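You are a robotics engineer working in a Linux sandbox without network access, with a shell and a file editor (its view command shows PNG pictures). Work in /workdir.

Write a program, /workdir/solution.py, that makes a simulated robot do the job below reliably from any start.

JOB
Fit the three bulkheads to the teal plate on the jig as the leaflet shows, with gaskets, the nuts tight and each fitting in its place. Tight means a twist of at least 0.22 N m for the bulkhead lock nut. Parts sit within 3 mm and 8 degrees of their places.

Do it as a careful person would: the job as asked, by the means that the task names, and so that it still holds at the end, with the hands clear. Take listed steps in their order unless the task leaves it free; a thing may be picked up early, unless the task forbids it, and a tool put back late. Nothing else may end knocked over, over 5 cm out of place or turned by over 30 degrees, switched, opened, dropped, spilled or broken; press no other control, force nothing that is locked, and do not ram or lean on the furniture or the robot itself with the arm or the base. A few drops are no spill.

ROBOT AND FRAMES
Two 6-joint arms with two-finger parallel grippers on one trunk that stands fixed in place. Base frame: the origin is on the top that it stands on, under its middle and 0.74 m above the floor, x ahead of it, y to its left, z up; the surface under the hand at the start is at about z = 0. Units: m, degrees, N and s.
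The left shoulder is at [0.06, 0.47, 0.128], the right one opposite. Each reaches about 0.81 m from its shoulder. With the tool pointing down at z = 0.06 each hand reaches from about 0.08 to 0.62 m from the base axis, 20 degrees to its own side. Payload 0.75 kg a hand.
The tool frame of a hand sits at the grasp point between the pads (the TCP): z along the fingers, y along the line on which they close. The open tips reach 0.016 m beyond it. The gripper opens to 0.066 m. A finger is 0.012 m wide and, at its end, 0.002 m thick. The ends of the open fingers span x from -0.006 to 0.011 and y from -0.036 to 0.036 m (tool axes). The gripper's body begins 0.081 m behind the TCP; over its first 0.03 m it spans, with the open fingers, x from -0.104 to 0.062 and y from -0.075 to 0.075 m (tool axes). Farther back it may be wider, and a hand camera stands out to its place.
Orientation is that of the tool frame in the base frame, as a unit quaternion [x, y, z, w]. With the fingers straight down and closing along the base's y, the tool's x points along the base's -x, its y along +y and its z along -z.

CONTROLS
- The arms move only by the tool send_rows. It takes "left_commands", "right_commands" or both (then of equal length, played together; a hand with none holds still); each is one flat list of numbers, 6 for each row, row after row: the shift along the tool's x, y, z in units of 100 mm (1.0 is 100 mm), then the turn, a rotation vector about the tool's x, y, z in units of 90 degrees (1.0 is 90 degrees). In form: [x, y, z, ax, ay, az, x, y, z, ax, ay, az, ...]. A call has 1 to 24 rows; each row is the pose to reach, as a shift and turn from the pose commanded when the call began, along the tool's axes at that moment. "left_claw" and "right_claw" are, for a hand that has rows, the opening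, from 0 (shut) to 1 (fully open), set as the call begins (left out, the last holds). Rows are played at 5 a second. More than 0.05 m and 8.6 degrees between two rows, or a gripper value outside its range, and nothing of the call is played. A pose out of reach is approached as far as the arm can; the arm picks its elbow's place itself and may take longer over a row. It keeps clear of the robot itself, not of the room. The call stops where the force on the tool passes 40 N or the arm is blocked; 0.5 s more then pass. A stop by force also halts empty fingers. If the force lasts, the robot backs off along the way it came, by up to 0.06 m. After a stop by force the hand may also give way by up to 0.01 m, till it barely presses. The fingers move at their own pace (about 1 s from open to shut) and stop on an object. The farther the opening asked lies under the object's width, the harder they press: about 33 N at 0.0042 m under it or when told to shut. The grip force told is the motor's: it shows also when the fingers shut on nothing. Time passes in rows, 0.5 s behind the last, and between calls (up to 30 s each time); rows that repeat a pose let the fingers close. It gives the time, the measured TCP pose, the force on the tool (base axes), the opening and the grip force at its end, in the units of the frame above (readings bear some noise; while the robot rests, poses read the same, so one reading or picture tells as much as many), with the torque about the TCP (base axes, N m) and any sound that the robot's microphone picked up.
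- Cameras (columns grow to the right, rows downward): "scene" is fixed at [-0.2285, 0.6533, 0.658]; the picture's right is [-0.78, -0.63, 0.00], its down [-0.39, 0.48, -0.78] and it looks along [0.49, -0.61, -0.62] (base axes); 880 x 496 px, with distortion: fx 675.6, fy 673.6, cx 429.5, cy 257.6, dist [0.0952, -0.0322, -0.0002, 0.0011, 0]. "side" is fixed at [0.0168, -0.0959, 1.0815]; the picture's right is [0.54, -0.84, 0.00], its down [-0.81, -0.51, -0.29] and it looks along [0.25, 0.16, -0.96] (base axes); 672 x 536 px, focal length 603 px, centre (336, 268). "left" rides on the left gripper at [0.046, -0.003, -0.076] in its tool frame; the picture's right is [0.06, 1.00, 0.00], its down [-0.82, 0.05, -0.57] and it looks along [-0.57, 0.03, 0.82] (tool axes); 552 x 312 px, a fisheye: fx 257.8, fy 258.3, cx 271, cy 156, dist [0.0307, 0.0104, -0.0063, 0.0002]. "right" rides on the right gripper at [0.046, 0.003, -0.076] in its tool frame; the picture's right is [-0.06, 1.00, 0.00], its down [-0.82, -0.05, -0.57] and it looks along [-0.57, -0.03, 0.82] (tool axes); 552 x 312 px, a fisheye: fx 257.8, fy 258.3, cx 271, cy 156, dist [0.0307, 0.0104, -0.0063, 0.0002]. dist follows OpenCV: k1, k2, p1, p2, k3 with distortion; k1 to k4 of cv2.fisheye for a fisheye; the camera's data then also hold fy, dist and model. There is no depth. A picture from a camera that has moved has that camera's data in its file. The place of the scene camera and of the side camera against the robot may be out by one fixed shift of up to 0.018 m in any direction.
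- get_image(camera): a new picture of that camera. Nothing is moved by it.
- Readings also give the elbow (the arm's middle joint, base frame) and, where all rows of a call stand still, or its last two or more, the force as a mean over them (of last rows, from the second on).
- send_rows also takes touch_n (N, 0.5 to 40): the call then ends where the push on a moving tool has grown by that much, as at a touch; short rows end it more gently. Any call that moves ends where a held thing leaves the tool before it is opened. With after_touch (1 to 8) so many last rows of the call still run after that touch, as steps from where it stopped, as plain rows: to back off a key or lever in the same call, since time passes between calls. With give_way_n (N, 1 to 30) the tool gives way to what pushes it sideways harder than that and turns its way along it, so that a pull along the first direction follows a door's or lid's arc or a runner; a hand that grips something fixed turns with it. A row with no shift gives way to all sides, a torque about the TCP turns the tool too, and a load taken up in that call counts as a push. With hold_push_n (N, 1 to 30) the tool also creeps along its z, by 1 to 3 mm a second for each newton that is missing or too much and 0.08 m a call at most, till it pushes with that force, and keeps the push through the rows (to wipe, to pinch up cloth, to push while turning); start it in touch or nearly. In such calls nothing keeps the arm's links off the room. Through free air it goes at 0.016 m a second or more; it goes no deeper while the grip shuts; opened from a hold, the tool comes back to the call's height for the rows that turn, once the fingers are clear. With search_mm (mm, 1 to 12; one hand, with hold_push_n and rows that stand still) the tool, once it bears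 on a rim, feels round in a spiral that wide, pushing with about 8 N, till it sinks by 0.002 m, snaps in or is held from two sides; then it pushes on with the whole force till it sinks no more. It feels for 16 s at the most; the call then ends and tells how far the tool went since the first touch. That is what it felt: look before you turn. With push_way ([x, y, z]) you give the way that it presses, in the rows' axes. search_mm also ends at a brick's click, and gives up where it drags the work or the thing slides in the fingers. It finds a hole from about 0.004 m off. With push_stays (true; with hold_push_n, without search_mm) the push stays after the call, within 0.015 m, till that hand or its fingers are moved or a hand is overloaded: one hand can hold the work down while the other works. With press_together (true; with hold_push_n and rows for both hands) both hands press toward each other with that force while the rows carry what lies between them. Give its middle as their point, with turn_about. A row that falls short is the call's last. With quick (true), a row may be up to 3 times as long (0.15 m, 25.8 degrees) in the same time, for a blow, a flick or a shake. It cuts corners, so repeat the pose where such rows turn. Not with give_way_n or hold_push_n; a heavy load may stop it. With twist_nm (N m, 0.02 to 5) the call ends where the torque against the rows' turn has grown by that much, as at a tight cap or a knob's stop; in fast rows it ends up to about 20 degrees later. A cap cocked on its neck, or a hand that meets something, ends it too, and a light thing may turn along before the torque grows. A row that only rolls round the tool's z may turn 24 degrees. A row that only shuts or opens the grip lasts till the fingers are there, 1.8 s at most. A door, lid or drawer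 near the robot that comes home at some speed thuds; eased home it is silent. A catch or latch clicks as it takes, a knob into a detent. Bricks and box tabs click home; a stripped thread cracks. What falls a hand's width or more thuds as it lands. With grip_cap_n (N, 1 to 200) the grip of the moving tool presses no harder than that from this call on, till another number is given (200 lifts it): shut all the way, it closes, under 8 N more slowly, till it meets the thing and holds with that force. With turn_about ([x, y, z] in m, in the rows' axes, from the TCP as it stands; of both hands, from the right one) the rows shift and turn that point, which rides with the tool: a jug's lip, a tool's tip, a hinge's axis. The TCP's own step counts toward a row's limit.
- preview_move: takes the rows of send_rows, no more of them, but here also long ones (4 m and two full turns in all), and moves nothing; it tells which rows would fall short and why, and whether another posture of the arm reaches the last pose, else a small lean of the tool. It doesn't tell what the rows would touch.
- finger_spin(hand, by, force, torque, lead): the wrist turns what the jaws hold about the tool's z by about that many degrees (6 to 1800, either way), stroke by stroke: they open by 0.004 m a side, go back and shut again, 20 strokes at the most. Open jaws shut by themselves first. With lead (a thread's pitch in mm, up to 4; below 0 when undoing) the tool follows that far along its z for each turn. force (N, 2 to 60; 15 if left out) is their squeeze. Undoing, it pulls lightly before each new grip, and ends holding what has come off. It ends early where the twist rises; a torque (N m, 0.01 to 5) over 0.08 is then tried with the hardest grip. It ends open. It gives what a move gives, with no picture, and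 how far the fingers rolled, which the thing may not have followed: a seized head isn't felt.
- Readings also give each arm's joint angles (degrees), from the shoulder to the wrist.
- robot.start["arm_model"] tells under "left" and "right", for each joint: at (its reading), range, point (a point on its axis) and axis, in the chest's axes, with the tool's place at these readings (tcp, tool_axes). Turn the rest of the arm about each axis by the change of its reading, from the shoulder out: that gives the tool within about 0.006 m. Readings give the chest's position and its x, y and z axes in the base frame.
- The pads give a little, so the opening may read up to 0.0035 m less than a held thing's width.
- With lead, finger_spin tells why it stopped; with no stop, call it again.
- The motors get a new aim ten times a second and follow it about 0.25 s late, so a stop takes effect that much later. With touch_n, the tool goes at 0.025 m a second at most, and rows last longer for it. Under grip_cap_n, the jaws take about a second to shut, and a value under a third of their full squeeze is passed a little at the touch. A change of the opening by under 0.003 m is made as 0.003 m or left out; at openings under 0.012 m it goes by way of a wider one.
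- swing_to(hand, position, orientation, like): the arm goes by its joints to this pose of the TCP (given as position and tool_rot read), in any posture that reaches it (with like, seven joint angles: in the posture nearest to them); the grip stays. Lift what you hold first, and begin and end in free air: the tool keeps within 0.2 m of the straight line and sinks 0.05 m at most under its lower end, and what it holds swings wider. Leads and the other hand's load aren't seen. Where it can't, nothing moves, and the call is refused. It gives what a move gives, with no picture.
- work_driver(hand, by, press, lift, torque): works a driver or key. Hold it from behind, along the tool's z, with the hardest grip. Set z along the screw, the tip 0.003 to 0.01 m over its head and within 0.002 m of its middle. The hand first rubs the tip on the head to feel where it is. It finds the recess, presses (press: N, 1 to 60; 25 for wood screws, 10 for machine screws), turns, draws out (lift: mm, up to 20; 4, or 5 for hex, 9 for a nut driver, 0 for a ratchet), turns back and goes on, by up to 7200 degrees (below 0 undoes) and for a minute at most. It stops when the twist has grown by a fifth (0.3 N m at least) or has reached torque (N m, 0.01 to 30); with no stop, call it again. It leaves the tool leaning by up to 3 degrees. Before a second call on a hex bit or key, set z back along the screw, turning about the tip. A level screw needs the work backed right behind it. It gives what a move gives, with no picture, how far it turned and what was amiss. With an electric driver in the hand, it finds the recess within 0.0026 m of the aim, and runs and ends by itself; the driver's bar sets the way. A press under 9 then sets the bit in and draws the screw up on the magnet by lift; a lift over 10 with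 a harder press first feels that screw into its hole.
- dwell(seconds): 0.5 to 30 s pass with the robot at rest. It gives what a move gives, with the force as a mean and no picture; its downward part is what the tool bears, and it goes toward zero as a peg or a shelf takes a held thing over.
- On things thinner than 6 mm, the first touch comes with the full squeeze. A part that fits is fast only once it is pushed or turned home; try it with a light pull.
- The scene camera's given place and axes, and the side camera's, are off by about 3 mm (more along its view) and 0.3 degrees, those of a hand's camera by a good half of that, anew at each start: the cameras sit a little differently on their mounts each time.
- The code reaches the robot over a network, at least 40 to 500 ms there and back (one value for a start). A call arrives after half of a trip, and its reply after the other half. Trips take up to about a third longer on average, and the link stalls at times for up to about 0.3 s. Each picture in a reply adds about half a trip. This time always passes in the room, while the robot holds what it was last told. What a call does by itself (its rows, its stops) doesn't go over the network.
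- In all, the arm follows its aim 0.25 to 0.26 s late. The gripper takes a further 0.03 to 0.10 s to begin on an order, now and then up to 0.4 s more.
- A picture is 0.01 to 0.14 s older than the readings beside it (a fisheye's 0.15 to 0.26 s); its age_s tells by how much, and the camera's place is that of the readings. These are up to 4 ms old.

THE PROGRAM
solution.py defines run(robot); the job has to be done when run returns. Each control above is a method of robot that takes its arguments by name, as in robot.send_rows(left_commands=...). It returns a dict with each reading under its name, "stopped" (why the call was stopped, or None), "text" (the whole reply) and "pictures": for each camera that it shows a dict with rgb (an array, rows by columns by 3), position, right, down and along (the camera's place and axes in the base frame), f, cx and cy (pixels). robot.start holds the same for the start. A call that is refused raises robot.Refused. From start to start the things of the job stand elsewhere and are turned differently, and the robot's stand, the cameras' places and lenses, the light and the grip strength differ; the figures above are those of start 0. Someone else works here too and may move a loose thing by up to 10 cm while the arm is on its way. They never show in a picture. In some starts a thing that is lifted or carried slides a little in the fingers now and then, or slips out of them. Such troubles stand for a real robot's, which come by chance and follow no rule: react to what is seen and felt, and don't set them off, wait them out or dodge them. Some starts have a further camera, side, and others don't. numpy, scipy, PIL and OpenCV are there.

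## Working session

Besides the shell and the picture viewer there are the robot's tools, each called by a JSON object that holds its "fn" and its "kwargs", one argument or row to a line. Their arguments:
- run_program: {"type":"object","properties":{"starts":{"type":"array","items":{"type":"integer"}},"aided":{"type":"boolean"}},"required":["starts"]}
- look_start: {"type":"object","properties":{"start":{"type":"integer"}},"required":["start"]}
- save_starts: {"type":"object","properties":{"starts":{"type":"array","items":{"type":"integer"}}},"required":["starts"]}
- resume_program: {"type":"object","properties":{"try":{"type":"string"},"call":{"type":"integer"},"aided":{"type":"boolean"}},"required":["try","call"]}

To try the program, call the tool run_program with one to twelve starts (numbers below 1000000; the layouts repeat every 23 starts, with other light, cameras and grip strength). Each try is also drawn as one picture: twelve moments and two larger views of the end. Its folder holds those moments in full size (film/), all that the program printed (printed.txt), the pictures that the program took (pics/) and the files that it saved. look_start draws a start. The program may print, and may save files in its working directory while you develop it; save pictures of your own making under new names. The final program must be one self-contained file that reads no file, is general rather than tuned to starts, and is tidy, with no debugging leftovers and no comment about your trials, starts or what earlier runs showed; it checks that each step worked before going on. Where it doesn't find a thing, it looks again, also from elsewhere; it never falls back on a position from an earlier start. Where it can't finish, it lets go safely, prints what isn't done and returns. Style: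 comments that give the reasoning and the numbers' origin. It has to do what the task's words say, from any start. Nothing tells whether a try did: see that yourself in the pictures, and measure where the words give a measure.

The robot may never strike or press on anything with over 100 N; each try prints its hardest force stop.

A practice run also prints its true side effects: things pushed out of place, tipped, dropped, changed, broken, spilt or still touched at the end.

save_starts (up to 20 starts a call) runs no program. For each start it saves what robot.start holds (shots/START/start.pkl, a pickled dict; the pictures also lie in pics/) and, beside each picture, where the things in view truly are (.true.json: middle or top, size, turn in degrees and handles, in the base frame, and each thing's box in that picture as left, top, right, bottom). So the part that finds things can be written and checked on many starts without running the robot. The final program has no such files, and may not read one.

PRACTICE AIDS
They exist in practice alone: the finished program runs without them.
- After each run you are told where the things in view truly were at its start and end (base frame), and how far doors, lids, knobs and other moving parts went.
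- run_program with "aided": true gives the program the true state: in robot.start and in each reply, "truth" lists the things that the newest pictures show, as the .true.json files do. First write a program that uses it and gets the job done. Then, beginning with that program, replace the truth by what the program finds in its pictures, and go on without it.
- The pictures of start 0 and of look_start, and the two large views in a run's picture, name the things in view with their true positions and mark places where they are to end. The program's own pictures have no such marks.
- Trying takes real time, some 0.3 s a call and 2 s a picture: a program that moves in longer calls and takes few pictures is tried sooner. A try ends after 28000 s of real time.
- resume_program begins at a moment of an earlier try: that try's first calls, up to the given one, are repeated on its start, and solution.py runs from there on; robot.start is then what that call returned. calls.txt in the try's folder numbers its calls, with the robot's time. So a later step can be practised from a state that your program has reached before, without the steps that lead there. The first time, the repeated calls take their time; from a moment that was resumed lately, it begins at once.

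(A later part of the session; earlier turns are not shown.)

```bash
cd /workdir && cat src/d_scene.py
```

```text
# ---------------------------------------------------------------- what lies where

COUNT = dict(bulkhead=3, gasket=3, plate=1, nut=3, barb=1, pipe=1, valve=1)
FITTINGS = ("valve", "pipe", "barb")  # from left to right, as the leaflet shows them from above
WARM, DARK = ("red", "orange"), ("black", "grey")
# Blobs of these colours hint at these kinds, if their area (square mm) is plausible.
HINTS = {("teal",): dict(plate=(5000, 22000)), ("blue",): dict(pipe=(250, 4000)),
         WARM: dict(gasket=(300, 1600), valve=(25, 900)), ("white",): dict(valve=(150, 4000)),
         DARK: dict(bulkhead=(700, 5000), nut=(400, 5000), barb=(200, 5000))}
# What a colour may pass for in gloss or shadow.
ALIKE = dict(black=DARK + ("shade",), grey=DARK + ("shade",), blue=DARK + ("blue",), red=WARM, teal=("teal",),
             bore=DARK + ("blue",), white=("white", "table", "shade"), shade=DARK + ("white", "table", "shade"))
# Heights (mm) of what a thing may lie on: its rest or board, or the table.
LEVELS = dict(gasket=(17, 0), plate=(20, 0))
# Headings to try for a standing part; round ones need one.
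HEADINGS = dict(bulkhead=(0, 20, 40), plate=range(0, 180, 6), valve=range(0, 360, 30))
# Other ways to rest, as the axis' angle from upright and a spin about the axis. They follow from
# the shapes: two rims touch the table, or the valve's body and an edge of its handle, or its handle alone.
TOPPLED = dict(pipe=((86.6, 0),), barb=((90, 0), (80, 0), (101, 0)), valve=((90, 67), (90, -67), (90, 0)),
               bulkhead=((108, 0), (180, 0), (180, 30)), nut=((105, 0), (180, 0)))
# The leaflet's ink, by which its stand is found. It is 0.42 m wide, 0.265 m high and leans back by 0.16 m.
INK = np.array([[" .:#".index(mark) for mark in row] for row in (
    " :....:........:::...       ",
    " .     :.   :::   .:.:    . ",
    "       .    :::   ....   .. ",
    "                            ",
    " ####:: ..: .  : .   .###:. ",
    "     .  .::::..::#:: .::##: ",
    "                            ",
    "      ..     .       ...... ",
    " .   .#:.                   ",
    "               . .          ",
    "  :  .  ..: . .###:: ###### ",
    " :##:#. ::#.:  .::##.:::::: ",
    "          ..:               ",
    "                            ")], np.float32)
PLAY = np.array([0.4 * MM, 0.4 * MM, 0.3 * MM, 0.3 * DEG, 0.3 * DEG, 1.5 * DEG])  # of a part in its seat, one sigma
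TOP = np.mgrid[-0.12:0.62:0.006, -0.75:0.75:0.006, 0:1].reshape(3, -1).T  # a grid over the table


def upright(part):
    return part.T[2, 2] > np.cos(25 * DEG)


def looseness(part):
    """How far (one sigma) a part that lies about may be from where it is thought to be."""
    if abs(part.T[2, 2]) < 0.9:
        return np.array([20 * MM, 20 * MM, (5 if part.perched else 2) * MM, 4 * DEG, 4 * DEG, 20 * DEG])
    height = 5 if part.perched or part.kind in FITTINGS else 0.2  # fittings may stand on an 8 mm board
    tilt = 4 if part.perched else 0.2
    return np.array([20 * MM, 20 * MM, height * MM, tilt * DEG, tilt * DEG, (20 if part.kind in HEADINGS else 0.01) * DEG])


def in_reach_zone(points):
    """The top in front of the robot, without the arms' and the trunk's feet."""
    x, y = points[..., 0], abs(points[..., 1])
    return (-0.12 < x) & (x < 0.62) & (y < 0.75) & (np.hypot(x - 0.06, y - 0.47) > 0.1) & (np.hypot(x, y) > 0.06)


def colours_of(view, names):
    """The pixels whose nearest colour of the palette is one of these, with the table as white."""
    if view.colours is None:
        rows, columns = np.indices(view.free.shape)[:, ::4, ::4].reshape(2, -1)
        on_top = in_reach_zone(view.at_height(np.c_[columns, rows], 0)) & view.free[rows, columns]
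        logs = view.logs[rows, columns][on_top if on_top.sum() > 50 else view.free[rows, columns]]
        table = np.median(logs[logs[:, 2] >= np.percentile(logs[:, 2], 60)], 0)
        off = (view.logs - table + LOG_COLOUR[0]).astype(np.float32)[:, :, None] - LOG_COLOUR[:COLOUR["bore"]].astype(np.float32)
        view.colours = np.where(view.free, ((off ** 2).sum(3) - 2.5 * off.mean(3) ** 2).argmin(2), -1)
    return np.isin(view.colours, [COLOUR[name] for name in names]).astype(np.uint8)


def filled(view, part, others):
    """The share of the part's face that is in sight and has about its colour."""
    left, top, width, height = cv2.boundingRect(hull(view, part.points()))
    step = int(np.sqrt(width * height) / 30) + 1
    pixels = np.mgrid[left:left + width:step, top:top + height:step].reshape(2, -1).T
    pixels = pixels[view.shows(pixels)]
    rays = view.rays(pixels)
    depth, colour, who = cast([part], view.eye, rays)
    clear, good = depth < cast(others, view.eye, rays)[0] + 5 * MM, np.zeros(len(pixels), bool)
    for name, alike in ALIKE.items():
        good |= (colour == COLOUR[name]) & (colours_of(view, alike)[pixels[:, 1], pixels[:, 0]] > 0)
    return (good & clear).sum() / max((who == 0).sum(), 1)


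def hull(view, points):
    return cv2.convexHull(view.project(points).round().astype(np.int32))


def find_leaflet(views):
    """Points all over the leaflet's face: slides its ink along each plane that it may stand in."""
    up, across = np.meshgrid(np.linspace(0.965, 0.035, len(INK)), np.arange(0.55, -0.55, -0.015), indexing="ij")
    strip, inks, best = np.stack([0.16 * up, across, 0.265 * up], -1), [], (0, np.zeros((0, 3)))
    for view in views:
        thin = cv2.morphologyEx(view.logs.mean(2), cv2.MORPH_BLACKHAT, np.ones((21, 21), np.uint8))
        inks.append(cv2.GaussianBlur(np.minimum(thin, 0.7) * view.free, (0, 0), 3).astype(np.float32))
    for x in np.arange(0.3, 0.62, 0.01):
        for heading in np.arange(-24, 25, 3) * DEG:
            points = apply(pose(x * X, heading * Z), strip)
            seen = sum(sample(ink, view.project(points)) for view, ink in zip(views, inks))
            scores = cv2.matchTemplate(seen, INK, cv2.TM_CCOEFF_NORMED)[0]
            if scores.max() > best[0]:
                best = scores.max(), points[:, scores.argmax():scores.argmax() + INK.shape[1]].reshape(-1, 3)
    return best


class Scene:
    """Finds and follows the parts, and calibrates the arms on them as a Kalman filter would."""

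    def __init__(self, robot, arms):
        self.robot, self.arms = robot, arms
        self.jig, self.loose, self.built, self.leaflet = None, [], [], np.zeros((0, 3))
        self.votes = np.zeros((3, len(TOP)))  # how often each spot was seen, as wood, and as bare table
        # The filter's state: the errors of both arms, then the pose of the jig.
        self.doubt = np.diag(np.r_[ARM_DOUBT, ARM_DOUBT, 0.05, 0.05, 1e-5, 1e-5, 1e-5, 0.2] ** 2)
        for arm in arms:
            picture = robot.start["pictures"][arm.name]
            arm.given_mount = arm.mount = inverse(arm.chain(arm.q)[0]) @ camera_pose(picture)
            arm.sight = View(picture, arm, arm.q, arm.mount)  # for working out what a pose would show
            self.find_mount(arm.sight)

    def everything(self):
        return ([self.jig] if self.jig else []) + self.built + self.loose + [arm.held for arm in self.arms if arm.held]

    @staticmethod
    def find_mount(view):
        """The camera sits up to some millimetres off its given place; the open fingers tell by how much."""
        arm, shift = view.arm, np.zeros(3)
        if arm.mount is not arm.given_mount or view.gap < OPEN - 1 * MM:
            return
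        for reach in (9, 6, 4, 2):
            edges = view.finger_edges()
            found = view.match(edges, reach)
            for _ in range(3):
                misfit, slope = view.misfit(found["own"], found)
                weighted = slope.T / (1 + (3 * misfit / reach) ** 2)
                shift += np.linalg.solve(weighted @ slope + np.eye(3) / 0.005 ** 2, weighted @ misfit)
                view.T = pose(shift) @ arm.given_mount
        if (abs(misfit) < 0.8).sum() > 0.7 * len(edges):
            arm.mount = view.T

    def photo(self, arm):
        picture = self.robot.get_image(camera=arm.name)["pictures"][arm.name]
        view = View(picture, arm, arm.unchain(camera_pose(picture) @ inverse(arm.given_mount)), arm.mount)
        self.find_mount(view)
        self.place(view)
        return view

    def block(self, arm):
        return np.arange(len(ARM_DOUBT)) + self.arms.index(arm) * len(ARM_DOUBT)

    def place(self, view):
        """Gives the view its pose, and forgets the part of the arm's error that was another posture's."""
        arm, rest = view.arm, self.block(view.arm)[POSTURE_REST]
        arm.errors[POSTURE_REST] = self.doubt[rest] = self.doubt[:, rest] = 0
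        self.doubt[rest, rest] = ARM_DOUBT[POSTURE_REST] ** 2
        view.T = arm.tool(view.q) @ arm.mount
        if arm.held:
            arm.held.T = arm.tool(view.q) @ arm.hold

    def influence(self, view):
        """How the twists of the camera and of the jig depend on the filter's state."""
        G, to_camera = np.zeros((12, len(self.doubt))), lever(view.T[:3, :3] @ -inverse(view.arm.mount)[:3, 3])
        G[:6, self.block(view.arm)], G[6:, -6:] = to_camera @ view.arm.sensitivity(view.q), np.eye(6)
        return G

    def keep(self, G, before, twists, after):
        """Hands what a fit found out about the camera and the jig on to the filter's state."""
        gain = self.doubt @ G.T @ np.linalg.inv(before)
        self.doubt -= gain @ (before - after) @ gain.T
        self.doubt = (self.doubt + self.doubt.T) / 2
        for arm in self.arms:
            arm.errors += gain[self.block(arm)] @ twists

    def calibrate(self, view):
        """Learns from the jig and from what is built on it, if the view shows enough. Tells whether it did."""
        parts, camera, G = [self.jig] + self.built, view.T, self.influence(view)
        for part in self.built:
            part.T = self.jig.T @ part.seat
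        before, poses = G @ self.doubt @ G.T, [part.T for part in parts]
        outlines = [view.outline(part, self.everything()) for part in parts]
        counts = [len(edges) for edges in outlines]
        view.score = 0
        if sum(counts) < 30:
            return False
        # The built parts go with the jig, but for their play.
        tied = block_diag(np.eye(6), np.vstack([lever((part.T - self.jig.T)[:3, 3]) for part in parts]))
        doubt = tied @ before @ tied.T + np.diag(np.r_[np.zeros(12), np.tile(PLAY, len(self.built))] ** 2)
        spread = np.sqrt(np.trace(before[3:6, 3:6]) + np.trace(before[6:9, 6:9]) / norm(self.jig.centre() - view.eye) ** 2)
        shift, _ = view.best_shift(np.concatenate(outlines), np.clip(3 * spread * view.focal[0], 4, 30))
        twists, after = fit(view, parts, self.everything(), doubt, (6, 4, 2, 2), [shift] * len(parts))
        view.score = np.average([part.score for part in parts], weights=counts)
        if view.score < 0.4:
            view.T = camera
            for part, T in zip(parts, poses):
                part.T = T
            return False
        self.keep(G, before, twists[:12], after[:12, :12])
        return True

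    def in_hand(self, view, fresh=False):
        """Measures how the held part sits in the fingers. Later views only count if it has clearly slid."""
        def measure(swivel, scale, reach):
            part.T, part.score = tool @ pose(TIPS, swivel * DEG * Y) @ pose(-TIPS) @ arm.hold, 0.0
            edges, slack = view.outline(part, others), lever((part.T - tool @ pose(TIPS))[:3, 3]) @ axes * sigmas * scale
            if len(edges) >= 12:
                fit(view, [part], others, block_diag(1e-12 * np.eye(6), slack @ slack.T), (5, 3, 2), [view.best_shift(edges, reach)[0]])
            return part.score * (part.score > 0.6 * part.fair), inverse(tool) @ part.T

        arm, part, others = view.arm, view.arm.held, self.everything()
        tool = view.T @ inverse(arm.mount)
        part.T, axes = tool @ arm.hold, block_diag(tool[:3, :3], tool[:3, :3])
        # The pads set it sideways; it may slide between them and swivel about the fingertips.
        sigmas = np.array([0.8 * MM, 0.4 * MM, 0.8 * MM, 0.5 * DEG, 1 * DEG, (2 if part.kind in HEADINGS else 0.01) * DEG])
        as_was, was = view.rate(part, others), arm.hold
        score, hold = max([(as_was, arm.hold)] + ([measure(0, 1, 6)] if fresh else []), key=lambda entry: entry[0])
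        swivels = (0, -12, 12, -24, 24, -36, 36) if score < part.fair else (0,)
        slid = [measure(swivel, [4, 1, 4, 1, 4, 2], 15) for swivel in swivels]
        _, arm.hold = max([(score + 0.25, hold)] + slid, key=lambda entry: entry[0])
        part.T = tool @ arm.hold
        part.score = view.rate(part, others)
        if arm.hold is not was:
            note("hold" if arm.hold is hold else "SLID", as_was, part.score, twist_between(was, arm.hold) / np.repeat([MM, DEG], 3))

    def learn(self, view, parts):
        """Fits the camera and the given loose parts together and keeps what that tells."""
        G = self.influence(view)[:6]
        before = G @ self.doubt @ G.T
        doubt = block_diag(before, *[np.diag(looseness(part) ** 2) for part in parts])
        twists, after = fit(view, parts, self.everything(), doubt, (3, 2))
        self.keep(G, before, twists[:6], after[:6, :6])

    def trial(self, view, part, reach, doubt=None):
        """Moves one part to where the picture shows it, if that is within so many pixels, and scores it."""
        G, camera, others = self.influence(view)[:6], view.T, self.everything()
        edges, part.score = view.outline(part, others), 0.0
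        if len(edges) >= 12:
            doubt = block_diag(G @ self.doubt @ G.T, np.diag((looseness(part) if doubt is None else doubt) ** 2))
            fit(view, [part], others, doubt, (5, 3, 2), [view.best_shift(edges, reach)[0]])
        view.T = camera
        return part.score

    def blobs(self, view, colours):
        """Middle (pixels) and area (square mm) of the patches of these colours that nothing known explains."""
        mask, known = colours_of(view, colours), np.zeros(view.free.shape, np.uint8)
        rows, columns = np.nonzero(cv2.dilate(mask, np.ones((7, 7), np.uint8)))
        _, colour, who = cast(self.everything(), view.eye, view.rays(np.c_[columns, rows]))
        known[rows, columns] = (who >= 0) & np.isin(colour, [COLOUR[name] for name in colours + ("shade",)])
        mask[cv2.dilate(known, np.ones((7, 7), np.uint8)) > 0] = 0
        _, _, stats, middles = cv2.connectedComponentsWithStats(mask)
        for pixels, middle in zip(stats[1:, cv2.CC_STAT_AREA], middles[1:]):
            spot = view.at_height(middle, 0.015)[0]
            distance = norm(spot - view.eye)
            printed = len(self.leaflet) and cv2.pointPolygonTest(hull(view, self.leaflet), tuple(middle), False) > 0
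            if pixels >= 10 and in_reach_zone(spot) and distance < 0.55 and not printed:
                yield middle, pixels * (distance / view.focal[0] / MM) ** 2

    def guesses(self, view, kind, colours, middle, fallen):
        """The part in each of its resting poses, with its coloured piece at the blob's middle.

        A fallen one may have toppled, and may have landed on the work or on a board."""
        rests, levels = [pose(turn=heading * DEG * Z) for heading in HEADINGS.get(kind, (0,))], LEVELS.get(kind, (0,))
        if fallen:
            rests += [pose(turn=heading * DEG * Z) @ pose(turn=tilt * DEG * Y) @ pose(turn=spin * DEG * Z)
                      for tilt, spin in TOPPLED.get(kind, ()) for heading in range(0, 360 if tilt < 180 else 1, 20)]
            spot = view.at_height(middle, 0.03)[0]
            if (abs(apply(inverse(self.jig.T), spot))[:2] < [0.16, 0.065]).all():
                levels += (19, 28, 38, 50)
            elif norm((self.boards() - spot)[:, :2]).min(initial=FAR) < 25 * MM:
                levels += (8, 16)
        coloured = np.vstack([solid.points for solid in SHAPES[kind] if solid.colour in [COLOUR[name] for name in colours]])
        for rest in rests:
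            for level in levels:
                part = Part(kind, rest, level not in LEVELS.get(kind, (0,)))
                part.T = raised(rest, level * MM - part.points()[:, 2].min())
                anchor = apply(part.T, (coloured.min(0) + coloured.max(0)) / 2)
                part.T = pose(view.at_height(middle, anchor[2])[0] - anchor) @ part.T
                yield part

    def best_of(self, view, guesses, share=0.8):
        """The guess that fits the picture best, of those with such a share of them in sight."""
        ranked = []
        for part in guesses:
            if view.shows(view.project(part.points())).mean() > share:
                edges = view.outline(part)
                if len(edges) >= 20:
                    ranked.append((view.best_shift(edges, view.pixels(part, 12 * MM))[1], part))
        ranked = [part for rating, part in sorted(ranked, key=lambda entry: -entry[0]) if rating > 0.3]
        best = [part for kind in SHAPES for part in [part for part in ranked if part.kind == kind][:2]]
        return max(best, key=lambda part: self.trial(view, part, view.pixels(part, 12 * MM)), default=None)

    def find_jig(self, view):
        """Any ring of the pockets' size may be any of the three; the jig lies about across the robot."""
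        rings = [view.at_height(middle, 24 * MM)[0] * [1, 1, 0] for middle, area in self.blobs(view, WARM) if 150 < area < 2000]
        jig = self.best_of(view, (Part("jig", pose(ring, heading * DEG * Z) @ pose(x * MM * X))
                                  for ring in rings for x in STATIONS for heading in range(-114, -65, 6)), 0.7)
        self.jig = jig if jig and jig.score > 0.6 else None

    def in_sight(self, view, part):
        return (norm(part.centre() - view.eye) < 0.5 and view.shows(view.project(part.points())).mean() > 0.8
                and len(view.outline(part, self.everything())) > 0.8 * len(view.outline(part)))

    def missing(self):
        kinds = [part.kind for part in self.everything()]
        return [kind for kind, count in COUNT.items() if kinds.count(kind) < count]

    def notice(self, views):
        """Takes in what pictures show of the loose parts: standing ones first, fallen ones if any are missing."""
        self.confirm(views)
        for fallen in (False, True):
            sought = self.missing() if fallen else COUNT
            for view in views:
                self.place(view)
                for colours, kinds in HINTS.items():
                    for middle, area in list(self.blobs(view, colours)):
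                        fitting = [kind for kind, (least, most) in kinds.items() if kind in sought and least < area < most]
                        part = self.best_of(view, (guess for kind in fitting for guess in self.guesses(view, kind, colours, middle, fallen)))
                        if part and part.score > part.fair and filled(view, part, self.everything()) > 0.65:
                            self.add(part.seen_in(view))
            self.confirm(views)

    def recognise(self, view, part):
        """A list of the part as this view shows it, or an empty one. From afar nut and bulkhead look alike."""
        guesses = [Part(part.kind, part.T, part.perched)]
        if part.kind in ("nut", "bulkhead") and upright(part):
            guesses += [Part(kind, part.T @ pose(turn=heading * DEG * Z), part.perched)
                        for kind, heading in (("nut", 0), ("bulkhead", 20), ("bulkhead", 40))]
        again = self.best_of(view, guesses, 0.5)
        return [again.seen_in(view)] if again and again.score > 0.6 * again.fair and filled(view, again, []) > 0.5 else []

    def confirm(self, views):
        """Keeps each loose part that most of the views with it in sight bear out, as the best of them shows it."""
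        for part in list(self.loose):
            found, expected = [], []
            for view in views:
                self.place(view)
                if self.in_sight(view, part):
                    expected.append(view)
            self.loose.remove(part)
            for view in expected:
                self.place(view)
                found += self.recognise(view, part)
            if 2 * len(found) > len(expected) or not expected:
                self.add(max(found or [part], key=Part.worth))

    def add(self, part):
        """Of two parts on one spot only the better seen one is real."""
        rivals = [other for other in self.loose if norm((other.centre() - part.centre())[:2]) < 35 * MM]
        if all(other.worth() < part.worth() for other in rivals):
            self.loose = [other for other in self.loose if other not in rivals] + [part]

    def at_seat(self, view, kind, seat):
        """The part as the view shows it, in its seat or hung up at some height over it."""
        tries = [Part(kind, raised(self.jig.T @ seat, lift * MM), True) for lift in (0, 6, 12, 18, 24)]
        for k, part in enumerate(tries):
            doubt = np.array([MM, MM, 2 * MM, DEG, DEG, 2 * DEG]) * ([2, 2, 1.5, 4, 4, 2] if k else 1)
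            if kind == "valve":  # nothing but the grip has set its heading
                doubt[5] = 10 * DEG
                part.T = max((part.T @ pose(turn=turn * DEG * Z) for turn in range(-24, 25, 4)),
                             key=lambda T: view.rate(Part(kind, T), self.everything()))
            self.trial(view, part, 9 if k else 4, doubt)
            part.score *= filled(view, part, self.everything()) > 0.6
        note("at seat", np.array([part.score for part in tries] + [0.0]) * 10)
        # The tries that are hung up have more freedom to fit, so they have to be clearly better.
        return max(tries, key=lambda part: part.score + 0.2 * (part is tries[0])).seen_in(view)

    def boards(self, rim=20 * MM):
        """Points on the wooden boards, taken to be so high at the rim; along the middle may be 28 mm pegs."""
        seen, wood, _ = self.votes
        boards = (wood > 0.5 * seen) & (seen > 0) & (abs(apply(inverse(self.jig.T), TOP)[:, :2]) > [0.15, 0.055]).any(1)
        inland = cKDTree(TOP[~boards]).query(TOP[boards])[0]
        return TOP[boards] + np.where(inland > 15 * MM, 28 * MM, rim)[:, None] * Z

    def vote(self, view):
        pixels = view.project(TOP + 8 * MM * Z)
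        seen = np.nonzero(view.shows(pixels) & (norm(TOP - view.eye) < 0.5))[0]
        column, row = pixels[seen].round().astype(int).T
        self.votes[:, seen] += [np.ones(len(seen)), colours_of(view, ["wood"])[row, column],
                                colours_of(view, ["table", "white", "shade"])[row, column]]
```

```bash
cd /workdir && cat src/b_shapes.py src/e_plan.py
```

```text
# ---------------------------------------------------------------- shapes (sizes given in mm)

# Typical colours, for a table of (185, 183, 175). "shade" is the inside of the valve or of a nut.
PALETTE = dict(table=(185, 183, 175), wood=(175, 140, 100), orange=(190, 95, 35), red=(175, 60, 40),
               teal=(55, 140, 132), black=(42, 42, 44), grey=(80, 82, 88), blue=(35, 65, 135),
               white=(215, 213, 208), shade=(110, 108, 104), bore=(36, 38, 44))
COLOUR = {name: number for number, name in enumerate(PALETTE)}
LOG_COLOUR = np.log(np.array(list(PALETTE.values())) + 8.0)
MURKY = np.isin(list(PALETTE), ("black", "grey", "shade"))  # gloss and shadow make these alike
FAR = 9.0  # the depth of a ray that hits nothing


class Circle:
    def __init__(self, diameter, x=0):
        self.radius, self.centre = diameter / 2 * MM, np.array([x * MM, 0])

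    def span(self, eye, rays):
        """The depths at which rays enter and leave the outline, seen along z."""
        off = eye[:2] - self.centre
        a, b = np.maximum((rays[:, :2] ** 2).sum(1), 1e-12), rays[:, :2] @ off
        root = b * b - a * (off @ off - self.radius ** 2)
        half = np.sqrt(np.maximum(root, 0))
        return np.where(root > 0, (-b - half) / a, FAR), np.where(root > 0, (half - b) / a, -FAR)

    def rim(self, spacing):
        """Points on the outline and its directions there."""
        turns = np.linspace(0, 2 * np.pi, max(16, int(2 * np.pi * self.radius / spacing)), endpoint=False)
        out = np.c_[np.cos(turns), np.sin(turns)]
        return self.centre + self.radius * out, out[:, ::-1] * [-1, 1]

    def uprights(self, eye):
        """Where the upright edges of the silhouette stand."""
        off = eye[:2] - self.centre
        if norm(off) < 1.2 * self.radius:
            return np.zeros((0, 2))
        turns = np.arctan2(off[1], off[0]) + np.array([1, -1]) * np.arccos(self.radius / norm(off))
        return self.centre + self.radius * np.c_[np.cos(turns), np.sin(turns)]


class Polygon:
    """Convex and anticlockwise; the methods are those of Circle."""

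    def __init__(self, corners):
        self.corners = np.array(corners) * MM
        self.sides = np.roll(self.corners, -1, 0) - self.corners
        self.normals = unit(self.sides[:, ::-1] * [1, -1])

    def span(self, eye, rays):
        slope = rays[:, :2] @ self.normals.T + 1e-12
        depth = (self.normals * (self.corners - eye[:2])).sum(1) / slope
        return np.where(slope < 0, depth, -FAR).max(1), np.where(slope > 0, depth, FAR).min(1)

    def rim(self, spacing):
        points = [np.linspace(corner, corner + side, int(norm(side) / spacing) + 3)[1:-1]
                  for corner, side in zip(self.corners, self.sides)]
        return np.vstack(points), np.repeat(unit(self.sides), [len(p) for p in points], 0)

    def uprights(self, eye):
        return self.corners


def hexagon(flats, x=0):
    turns = (np.arange(6) + 0.5) * 60 * DEG
    return Polygon(np.c_[np.cos(turns), np.sin(turns)] * flats / np.sqrt(3) + [x, 0])


def box(length, width, x=0):
    return Polygon(np.array([[1, -1], [1, 1], [-1, 1], [-1, -1]]) * [length / 2, width / 2] + [x, 0])


class Solid:
    """An outline drawn up from z0 to z1, less its holes."""

    def __init__(self, colour, z0, z1, outer, *holes):
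        # The inner walls of the valve and of the jig's pockets lie in deep shade.
        self.colour, self.inner = COLOUR[colour], COLOUR[dict(white="shade", orange="black").get(colour, colour)]
        self.z0, self.z1, self.outer, self.holes = z0 * MM, z1 * MM, outer, holes
        spacing = (6 if len(outer.rim(3 * MM)[0]) > 100 else 3) * MM
        rims = [outer.rim(spacing)] + [hole.rim(3 * MM) for hole in holes]
        flat, ways = (np.vstack(column) for column in zip(*rims))
        self.points = np.vstack([np.insert(flat, 2, z, 1) for z in (self.z0, self.z1)])
        self.ways = np.tile(np.insert(ways, 2, 0, 1), (2, 1))

    def hit(self, eye, rays):
        """Depth and colour of what each ray meets first."""
        # Seen from nearly above, the side of a black flange mirrors the ground and only its top shows.
        mirrors = self.colour == COLOUR["black"] and self.z0 == 0 and norm(eye[:2]) < 0.5 * eye[2]
        ends = (np.array([[self.z1 - 0.01 * MM if mirrors else self.z0], [self.z1]]) - eye[2]) / (rays[:, 2] + 1e-12)
        near, far = self.outer.span(eye, rays)
        near, far = np.maximum(near, ends.min(0)), np.minimum(far, ends.max(0))
        colour = np.full(len(rays), self.colour)
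        for hole in self.holes:
            enter, leave = hole.span(eye, rays)
            inside = (enter <= near) & (near < leave)
            near[inside], colour[inside] = leave[inside], self.inner
        return np.where((0 < near) & (near < far), near, FAR), colour

    def edges(self, eye):
        """Points that may lie on an edge as seen from the eye, and the edge's direction."""
        feet = self.outer.uprights(eye)
        heights = np.arange(self.z0 + 1.5 * MM, self.z1 - 1 * MM, 3 * MM)
        points = np.c_[np.repeat(feet, len(heights), 0), np.tile(heights, len(feet))]
        return np.vstack([self.points, points]), np.vstack([self.ways, np.tile(Z, (len(points), 1))])


def turned_part(colour, stages, *holes):
    """Round stages, each a diameter and the height where it ends."""
    floors = [0] + [top for _, top in stages]
    return [Solid(colour, floor, top, Circle(diameter), *holes) for floor, (diameter, top) in zip(floors, stages)]


# Measured from close pictures. Each origin is in the middle of the underside; the long things
# lie along x, and the valve's handle is at +x. Deep bores are left out: they are as dark as their rims.
PITCH = 85
STATIONS = (-PITCH, 0, PITCH)
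SHAPES = dict(
    jig=[Solid("wood", 0, 18, box(280, 88.7))]
    + [Solid("orange", 18, 24, hexagon(54, x), hexagon(46, x)) for x in STATIONS],
    bulkhead=[Solid("black", 0, 8.5, hexagon(44.2)), Solid("black", 8.5, 32, Circle(27.5))],
    gasket=turned_part("red", [(44, 4)], Circle(30)),
    plate=[Solid("teal", 0, 8, box(250, 58), *[Circle(31, x) for x in STATIONS])],
    nut=turned_part("black", [(45.6, 3), (41, 15)]) + [Solid("shade", 15, 15.1, Circle(30.5))],
    barb=turned_part("grey", [(20.4, 29), (30, 43), (18, 67), (16, 73)]) + [Solid("bore", 73, 73.1, Circle(11.8))],
    pipe=turned_part("blue", [(20.4, 71), (28.5, 95)]),
    valve=turned_part("white", [(20.4, 26), (28, 44.5), (36, 64), (32, 66)])
    + [Solid("shade", 66, 66.5, Circle(21.3)), Solid("white", 66, 88, Circle(28.5), Circle(21.3)),
       Solid("white", 47, 57, box(9, 9.5, 21.5)), Solid("red", 31, 78, box(8, 10.4, 29.7))])


class Part:
    def __init__(self, kind, T, perched=False):
        self.kind, self.T, self.solids = kind, T, SHAPES[kind]
        self.perched = perched  # it lies on something whose height and slope are not known
        self.seat, self.tight = None, False  # once built: its pose on the jig; of a nut: its twist has been felt
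        self.cloud = np.vstack([solid.points for solid in self.solids])
        self.middle = (self.cloud.min(0) + self.cloud.max(0)) / 2
        self.radius = norm(self.cloud - self.middle).max() + 2 * MM
        self.height = self.cloud[:, 2].max()
        # The share of its outline that a picture bore out, and what is fair: white hardly shows on the table.
        self.score, self.fair, self.distance = 0.0, 0.45 if kind == "valve" else 0.6, FAR

    def seen_in(self, view):
        self.distance = norm(self.centre() - view.eye)
        return self

    def worth(self):
        """A near picture tells more than a far one."""
        return self.score - self.fair - self.distance

    def centre(self):
        return apply(self.T, self.middle)

    def points(self):
        return apply(self.T, self.cloud)


def cast(parts, eye, rays):
    """Depth, colour and index of the part that each ray meets first."""
    depth, colour, who = np.full(len(rays), FAR), np.zeros(len(rays), int), np.full(len(rays), -1)
    for index, part in enumerate(parts):
        off = part.centre() - eye
        near = np.nonzero(off @ off - (rays @ off) ** 2 < part.radius ** 2)[0]
        own_eye, own_rays = apply(inverse(part.T), eye), rays[near] @ part.T[:3, :3]
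        for solid in part.solids if len(near) else []:
            its_depth, its_colour = solid.hit(own_eye, own_rays)
            nearer = its_depth < depth[near]
            hits = near[nearer]
            depth[hits], colour[hits], who[hits] = its_depth[nearer], its_colour[nearer], index
    return depth, colour, who


# ---------------------------------------------------------------- how to take and carry things

# How a kind is held: the height of the fingertips over its underside and its width there (mm),
# the turns (degrees) that look the same in its seat, and how far the hand may lean there.
# Nuts are spun and fittings pushed along the fingers, so for them it may not lean.
Handling = namedtuple("Handling", "tips width symmetry leans")
HANDLING = dict(bulkhead=Handling(13, 27.7, 60, (0, 15, 30)), gasket=Handling(0.5, 7.5, 15, (0, 15, 30)),
                plate=Handling(0, 58, 180, (0, 15, 30, 40)), nut=Handling(6.5, 40, 15, (0,)),
                barb=Handling(50, 17.7, 15, (0,)), pipe=Handling(76, 28.5, 15, (0,)), valve=Handling(69, 29, 360, (0,)))
FOOT = Handling(15, 20, 15, ())  # a toppled fitting may also be moved by its foot
Plan = namedtuple("Plan", "rating arm grip goal seats")  # the tool in the part's frame, and the part at its goal
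WALL = 18 * MM  # from a gasket's middle to the middle of its wall
RAISING = (55, -45, 65, -55, 75)  # leans for standing a part up: the rest of the right angle is the lean of the pick
ROOMY = 12 * MM  # more clearance than this is not worth having


def column(x, y, radius, top):
    """Points on the lid of an upright cylinder."""
    grid = np.mgrid[-radius:radius:0.008, -radius:radius:0.008].reshape(2, -1).T
    return np.insert(grid[norm(grid) < radius] + [x, y], 2, top, 1)


# The trunk's foot and pole, and the arms' feet and waists, as the pictures show them.
ROBOT = np.vstack([column(0, 0, 0.057, 0.04), column(0, 0, 0.04, 0.1), column(-0.02, 0, 0.03, 0.15)]
                  + [column(0.06, y, radius, top) for y in (0.47, -0.47) for radius, top in ((0.1, 0.02), (0.06, 0.15))])


def hand_boxes(gap):
    """Boxes (tool frame; least and greatest x, |y| and z) round the fingers, rail, mount and camera."""
    pad = gap / 2 / MM
    fingers = [[[-1 - 0.34 * up, pad, -200], [10 + 0.21 * up, pad + 2 + 0.4 * up, 16 - low]]
               for low, up in ((0, 10), (10, 22), (22, 40), (40, 62))]
    return np.array(fingers + [[[-35, 0, -200], [35, 75, -48]], [[-104, 0, -200], [0, 32, -81]], [[0, 0, -200], [62, 24, -60]]]) * MM


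def clearance(T, boxes, obstacles):
    """How near the boxes come to an obstacle with the tool at T."""
    near = apply(inverse(T), obstacles[norm(obstacles - apply(T, -0.05 * Z)) < 0.19])
    near[:, 1] = abs(near[:, 1])
    return min(norm(np.maximum(np.maximum(low - near, near - high), 0)).min(initial=1) for low, high in boxes)


def opening(kind):
    return min(OPEN, (HANDLING[kind].width + (11 if kind == "gasket" else 22)) * MM)


def grips(part, lean):
    """Tool poses in the part's frame that hold it with the fingers leaning so far from its axis."""
    if part.kind == "plate":
        spins = (0, 180)
    elif part.kind == "valve" and upright(part):  # the fingers keep off the handle
        spins = [side + spin for side in (0, 180) for spin in (0, -15, 15, -30, 30)]
    else:
        spins = range(0, 360, 15)
    # A gasket goes oval between the fingers, so it is taken by its wall, with one finger inside.
    # A nut has to be on the axis that the wrist spins about.
    shifts, heights = dict(gasket=(WALL * Y, -WALL * Y), nut=(TIPS * X,)).get(part.kind, (0,)), [HANDLING[part.kind].tips]
    if not upright(part):  # the fingers cross its axis, nearer to its end, and have to get well past it
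        shifts, heights = (6 * MM * Z,), [min(heights[0] + 11, part.height / MM - 6)]
        heights += [FOOT.tips] * (part.kind in FITTINGS and abs(lean) >= 90)
    return [pointing_down(height * MM * Z, spin * DEG, lean * DEG) @ pose(shift - TIPS)
            for spin in spins for shift in shifts for height in heights]


def turned(T, step):
    return [T @ pose(turn=turn * DEG * Z) for turn in range(0, 360, step)]


class Planner:
    """Chooses arms, grips, ways and places that keep the hand clear of everything."""

    def __init__(self, scene):
        self.scene, self.arms = scene, scene.arms
        self.ridge = 0.0  # heading of the ridge that the gaskets lie on

    def obstacles(self, but=(), rim=20 * MM):
        """Points on all that is known to stand about. The plate's rest is 20 mm high, the other boards 8."""
        parts = [part for part in [self.scene.jig] + self.scene.built + self.scene.loose if part and part not in but]
        boards = [self.scene.boards(rim)] if rim and self.scene.jig else []
        return np.vstack([ROBOT, self.scene.leaflet] + [part.points() for part in parts] + boards)

    @staticmethod
    def rater(arm, kind, obstacles):
        """A function that rates tool poses: by their clearance, less a little for awkward postures."""
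        boxes, known = hand_boxes(opening(kind)), {}
        body = np.array([[x, y, box_[1, 2]] for box_ in boxes[4:] for x in box_[:, 0] for y in (box_[1, 1], -box_[1, 1])])

        def rate(T):
            key = (T + 1e-7).round(4).tobytes()
            if key not in known:
                known[key] = -1
                if arm.reaches(T) and arm.reaches(raised(T, 0.045)) and apply(T, body)[:, 2].min() > 10 * MM:
                    q = arm.unchain(T)
                    room = min(clearance(T, boxes, obstacles), ROOMY)
                    awkward = (q[5] / (150 * DEG)) ** 2 + (q[3] / (60 * DEG)) ** 2 + 1.5 * (norm(arm.wrist(q)) / STEADY) ** 20
                    known[key] = room / ROOMY - 0.1 * awkward if room > 2 * MM else -1
            return known[key]
        return rate

    def pickups(self, arm, part, lean):
        """Rated grips by which the arm can take the part where it lies."""
        on_board = part.kind in LEVELS and part.T[2, 3] > 10 * MM and not part.perched
        if part.kind == "gasket" and on_board:
            part.T = pose(part.T[:3, 3], self.ridge * Z)
        rim = None if on_board or part.perched else (20 if part.kind == "bulkhead" else 8) * MM
        rate, rated = self.rater(arm, part.kind, self.obstacles([part], rim)), []
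        for grip in grips(part, lean):
            T = part.T @ grip
            across_ridge = part.kind != "gasket" or not on_board or abs(grip[1, 1]) > 0.999
            if abs(T[2, 1]) < np.sin(12 * DEG) and T[2, 2] < -np.cos(47 * DEG) and across_ridge and rate(T) > -1:
                rated.append((rate(T) - abs(lean) / 50, grip))
        return sorted(rated, key=lambda entry: -entry[0])

    @staticmethod
    def serves(arm, T):
        """Whether the arm is to work on the jig at T: steadily, or for want of a nearer one."""
        return arm.reaches(T) and (norm(arm.wrist(arm.unchain(T))) < STEADY or arm.side * T[1, 3] > 0)

    def to_seat(self, arm, part, grips, seat):
        """The ways to set the part into its seat with these rated grips."""
        low = [self.scene.jig] + [other for other in self.scene.built if other.kind not in FITTINGS]
        rate, goals = self.rater(arm, part.kind, self.obstacles([part] + low, None)), turned(seat, HANDLING[part.kind].symmetry)
        return [Plan(rating + rate(goal @ grip), arm, grip, goal, True) for rating, grip in grips for goal in goals
                if -grip[2, 2] > np.cos((max(HANDLING[part.kind].leans) + 14) * DEG) and rate(goal @ grip) > -1
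                and self.serves(arm, goal @ grip)]

    def spots(self, part):
        """Bare places on the table, the roomy ones between the arms first."""
        seen, _, bare = self.scene.votes
        obstacles = self.obstacles([part])
        blocked = np.vstack([obstacles[obstacles[:, 2] < 0.1], TOP[(bare < 0.3 * seen) | (seen == 0)]])[:, :2]
        spots = np.mgrid[0.06:0.42:0.015, -0.42:0.43:0.015, 0:1].reshape(3, -1).T
        room = cKDTree(blocked).query(spots[:, :2])[0]
        if part.kind == "plate":  # it is put down across the robot, as it lay
            room = np.min([cKDTree(blocked).query(spots[:, :2] + [0, y])[0] for y in np.linspace(-0.1, 0.1, 7)], 0) - 5 * MM
        order = np.argsort(0.15 * abs(spots[:, 1]) - np.minimum(room, 0.06))
        return spots[order][room[order] > 33 * MM]

    def to_spot(self, arm, part, grips, seat=None):
        """The ways to stand the part on the first spot where the hand has room and an arm could take it on to the seat."""
        def takes_on(other, spot):
            handling = HANDLING[part.kind]
            start, end = (pointing_down(at + (handling.tips + 40) * MM * Z, -other.side * 80 * DEG, max(handling.leans) * DEG / 2)
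                          for at in (spot, seat[:3, 3]))
            return other.reaches(raised(start, 0.04)) and self.serves(other, end)

        rate = self.rater(arm, part.kind, self.obstacles([part]))
        for spot in self.spots(part) if grips else ():
            if norm((spot - arm.shoulder)[:2]) < 0.75 and (seat is None or any(takes_on(other, spot) for other in self.arms)):
                goals = turned(pose(spot, 90 * DEG * Z), 180 if part.kind == "plate" else 30)
                plans = [Plan(rating + rate(goal @ grip), arm, grip, goal, False)
                         for rating, grip in grips[:6] for goal in goals if rate(goal @ grip) > 0.3]
                if plans:
                    return plans
        return []

    def to_lie(self, arm, part, grips):
        """The ways to lay a toppled part down again so that the arm has room to stand it up."""
        obstacles = self.obstacles([part])
        rate = self.rater(arm, part.kind, obstacles)
        lying = pose(-np.r_[part.centre()[:2], part.points()[:, 2].min()]) @ part.T
        for spot in self.spots(part)[::7] if grips else ():
            plans = []
            for turn in range(0, 360, 30) if 0.2 < norm((spot - arm.shoulder)[:2]) < 0.5 else ():
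                laid = Part(part.kind, pose(spot, turn * DEG * Z) @ lying)
                ways = [Plan(rating + rate(laid.T @ grip), arm, grip, laid.T, False) for rating, grip in grips if rate(laid.T @ grip) > 0.3]
                if ways and cKDTree(laid.points()[:, :2]).query(obstacles[:, :2])[0].min() > 25 * MM:
                    plans += ways * any(self.to_spot(arm, laid, self.pickups(arm, laid, lean)) for lean in RAISING[:2])
            if plans:
                return plans
        return []

    def for_loose(self, part, seat):
        """The best plan to take a part to its seat; else to hand it over or stand it up on the table; else None."""
        plans = [plan for arm in self.arms for lean in (HANDLING[part.kind].leans if upright(part) else ())
                 for plan in self.to_seat(arm, part, self.pickups(arm, part, lean), seat)]
        for onward in (seat, None):
            for lean in (0, 15, 30) if upright(part) else RAISING:
                plans = plans or [plan for arm in self.arms for plan in self.to_spot(arm, part, self.pickups(arm, part, lean), onward)]
        for lean in () if upright(part) else (90, -90, 75, -75, 105, -105):
            plans = plans or [plan for arm in self.arms for plan in self.to_lie(arm, part, self.pickups(arm, part, lean))]
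        return max(plans, key=lambda plan: plan.rating, default=None)

    def for_held(self, arm, seat, to_seat=True):
        """The same for a part as it sits in the fingers."""
        part, grips = arm.held, [(0, inverse(arm.hold))]
        plans = to_seat and self.to_seat(arm, part, grips, seat)
        if arm.hold[2, 2] < -np.cos((max(RAISING) + 8) * DEG):
            plans = plans or self.to_spot(arm, part, grips, seat) or self.to_spot(arm, part, grips)
        plans = plans or self.to_lie(arm, part, grips)
        return max(plans, key=lambda plan: plan.rating, default=None)

    def way(self, arm, T):
        """The lowest route to T that keeps the hand and its load clear, or else the clearest."""
        # A tall fitting that stands loose may have been moved by 0.1 m since it was last seen.
        tall = [column(*part.T[:2, 3], 0.1, part.height)[::3] for part in self.scene.loose if part.kind in FITTINGS and upright(part)]
        boxes, obstacles, rated = hand_boxes(OPEN), np.vstack([self.obstacles()] + tall), []
        load = apply(arm.hold, arm.held.cloud) if arm.held else TIPS[None]
        if arm.held:
            boxes = np.r_[boxes, [[[load[:, 0].min(), 0, -0.2], [load[:, 0].max(), abs(load[:, 1]).max(), load[:, 2].max()]]]]
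        for height in np.arange(0.08, 0.32, 0.03):
            for reach in (0.6, 0.42, 0.33):
                route = arm.route(T, height, reach)
                room = min((min(clearance(T, boxes, obstacles), apply(T, load)[:, 2].min()) for T in map(arm.tool, route[1])), default=1)
                if room > 22 * MM:
                    return route
                rated.append((room, route))
        return max(rated, key=lambda entry: entry[0])[1]
```

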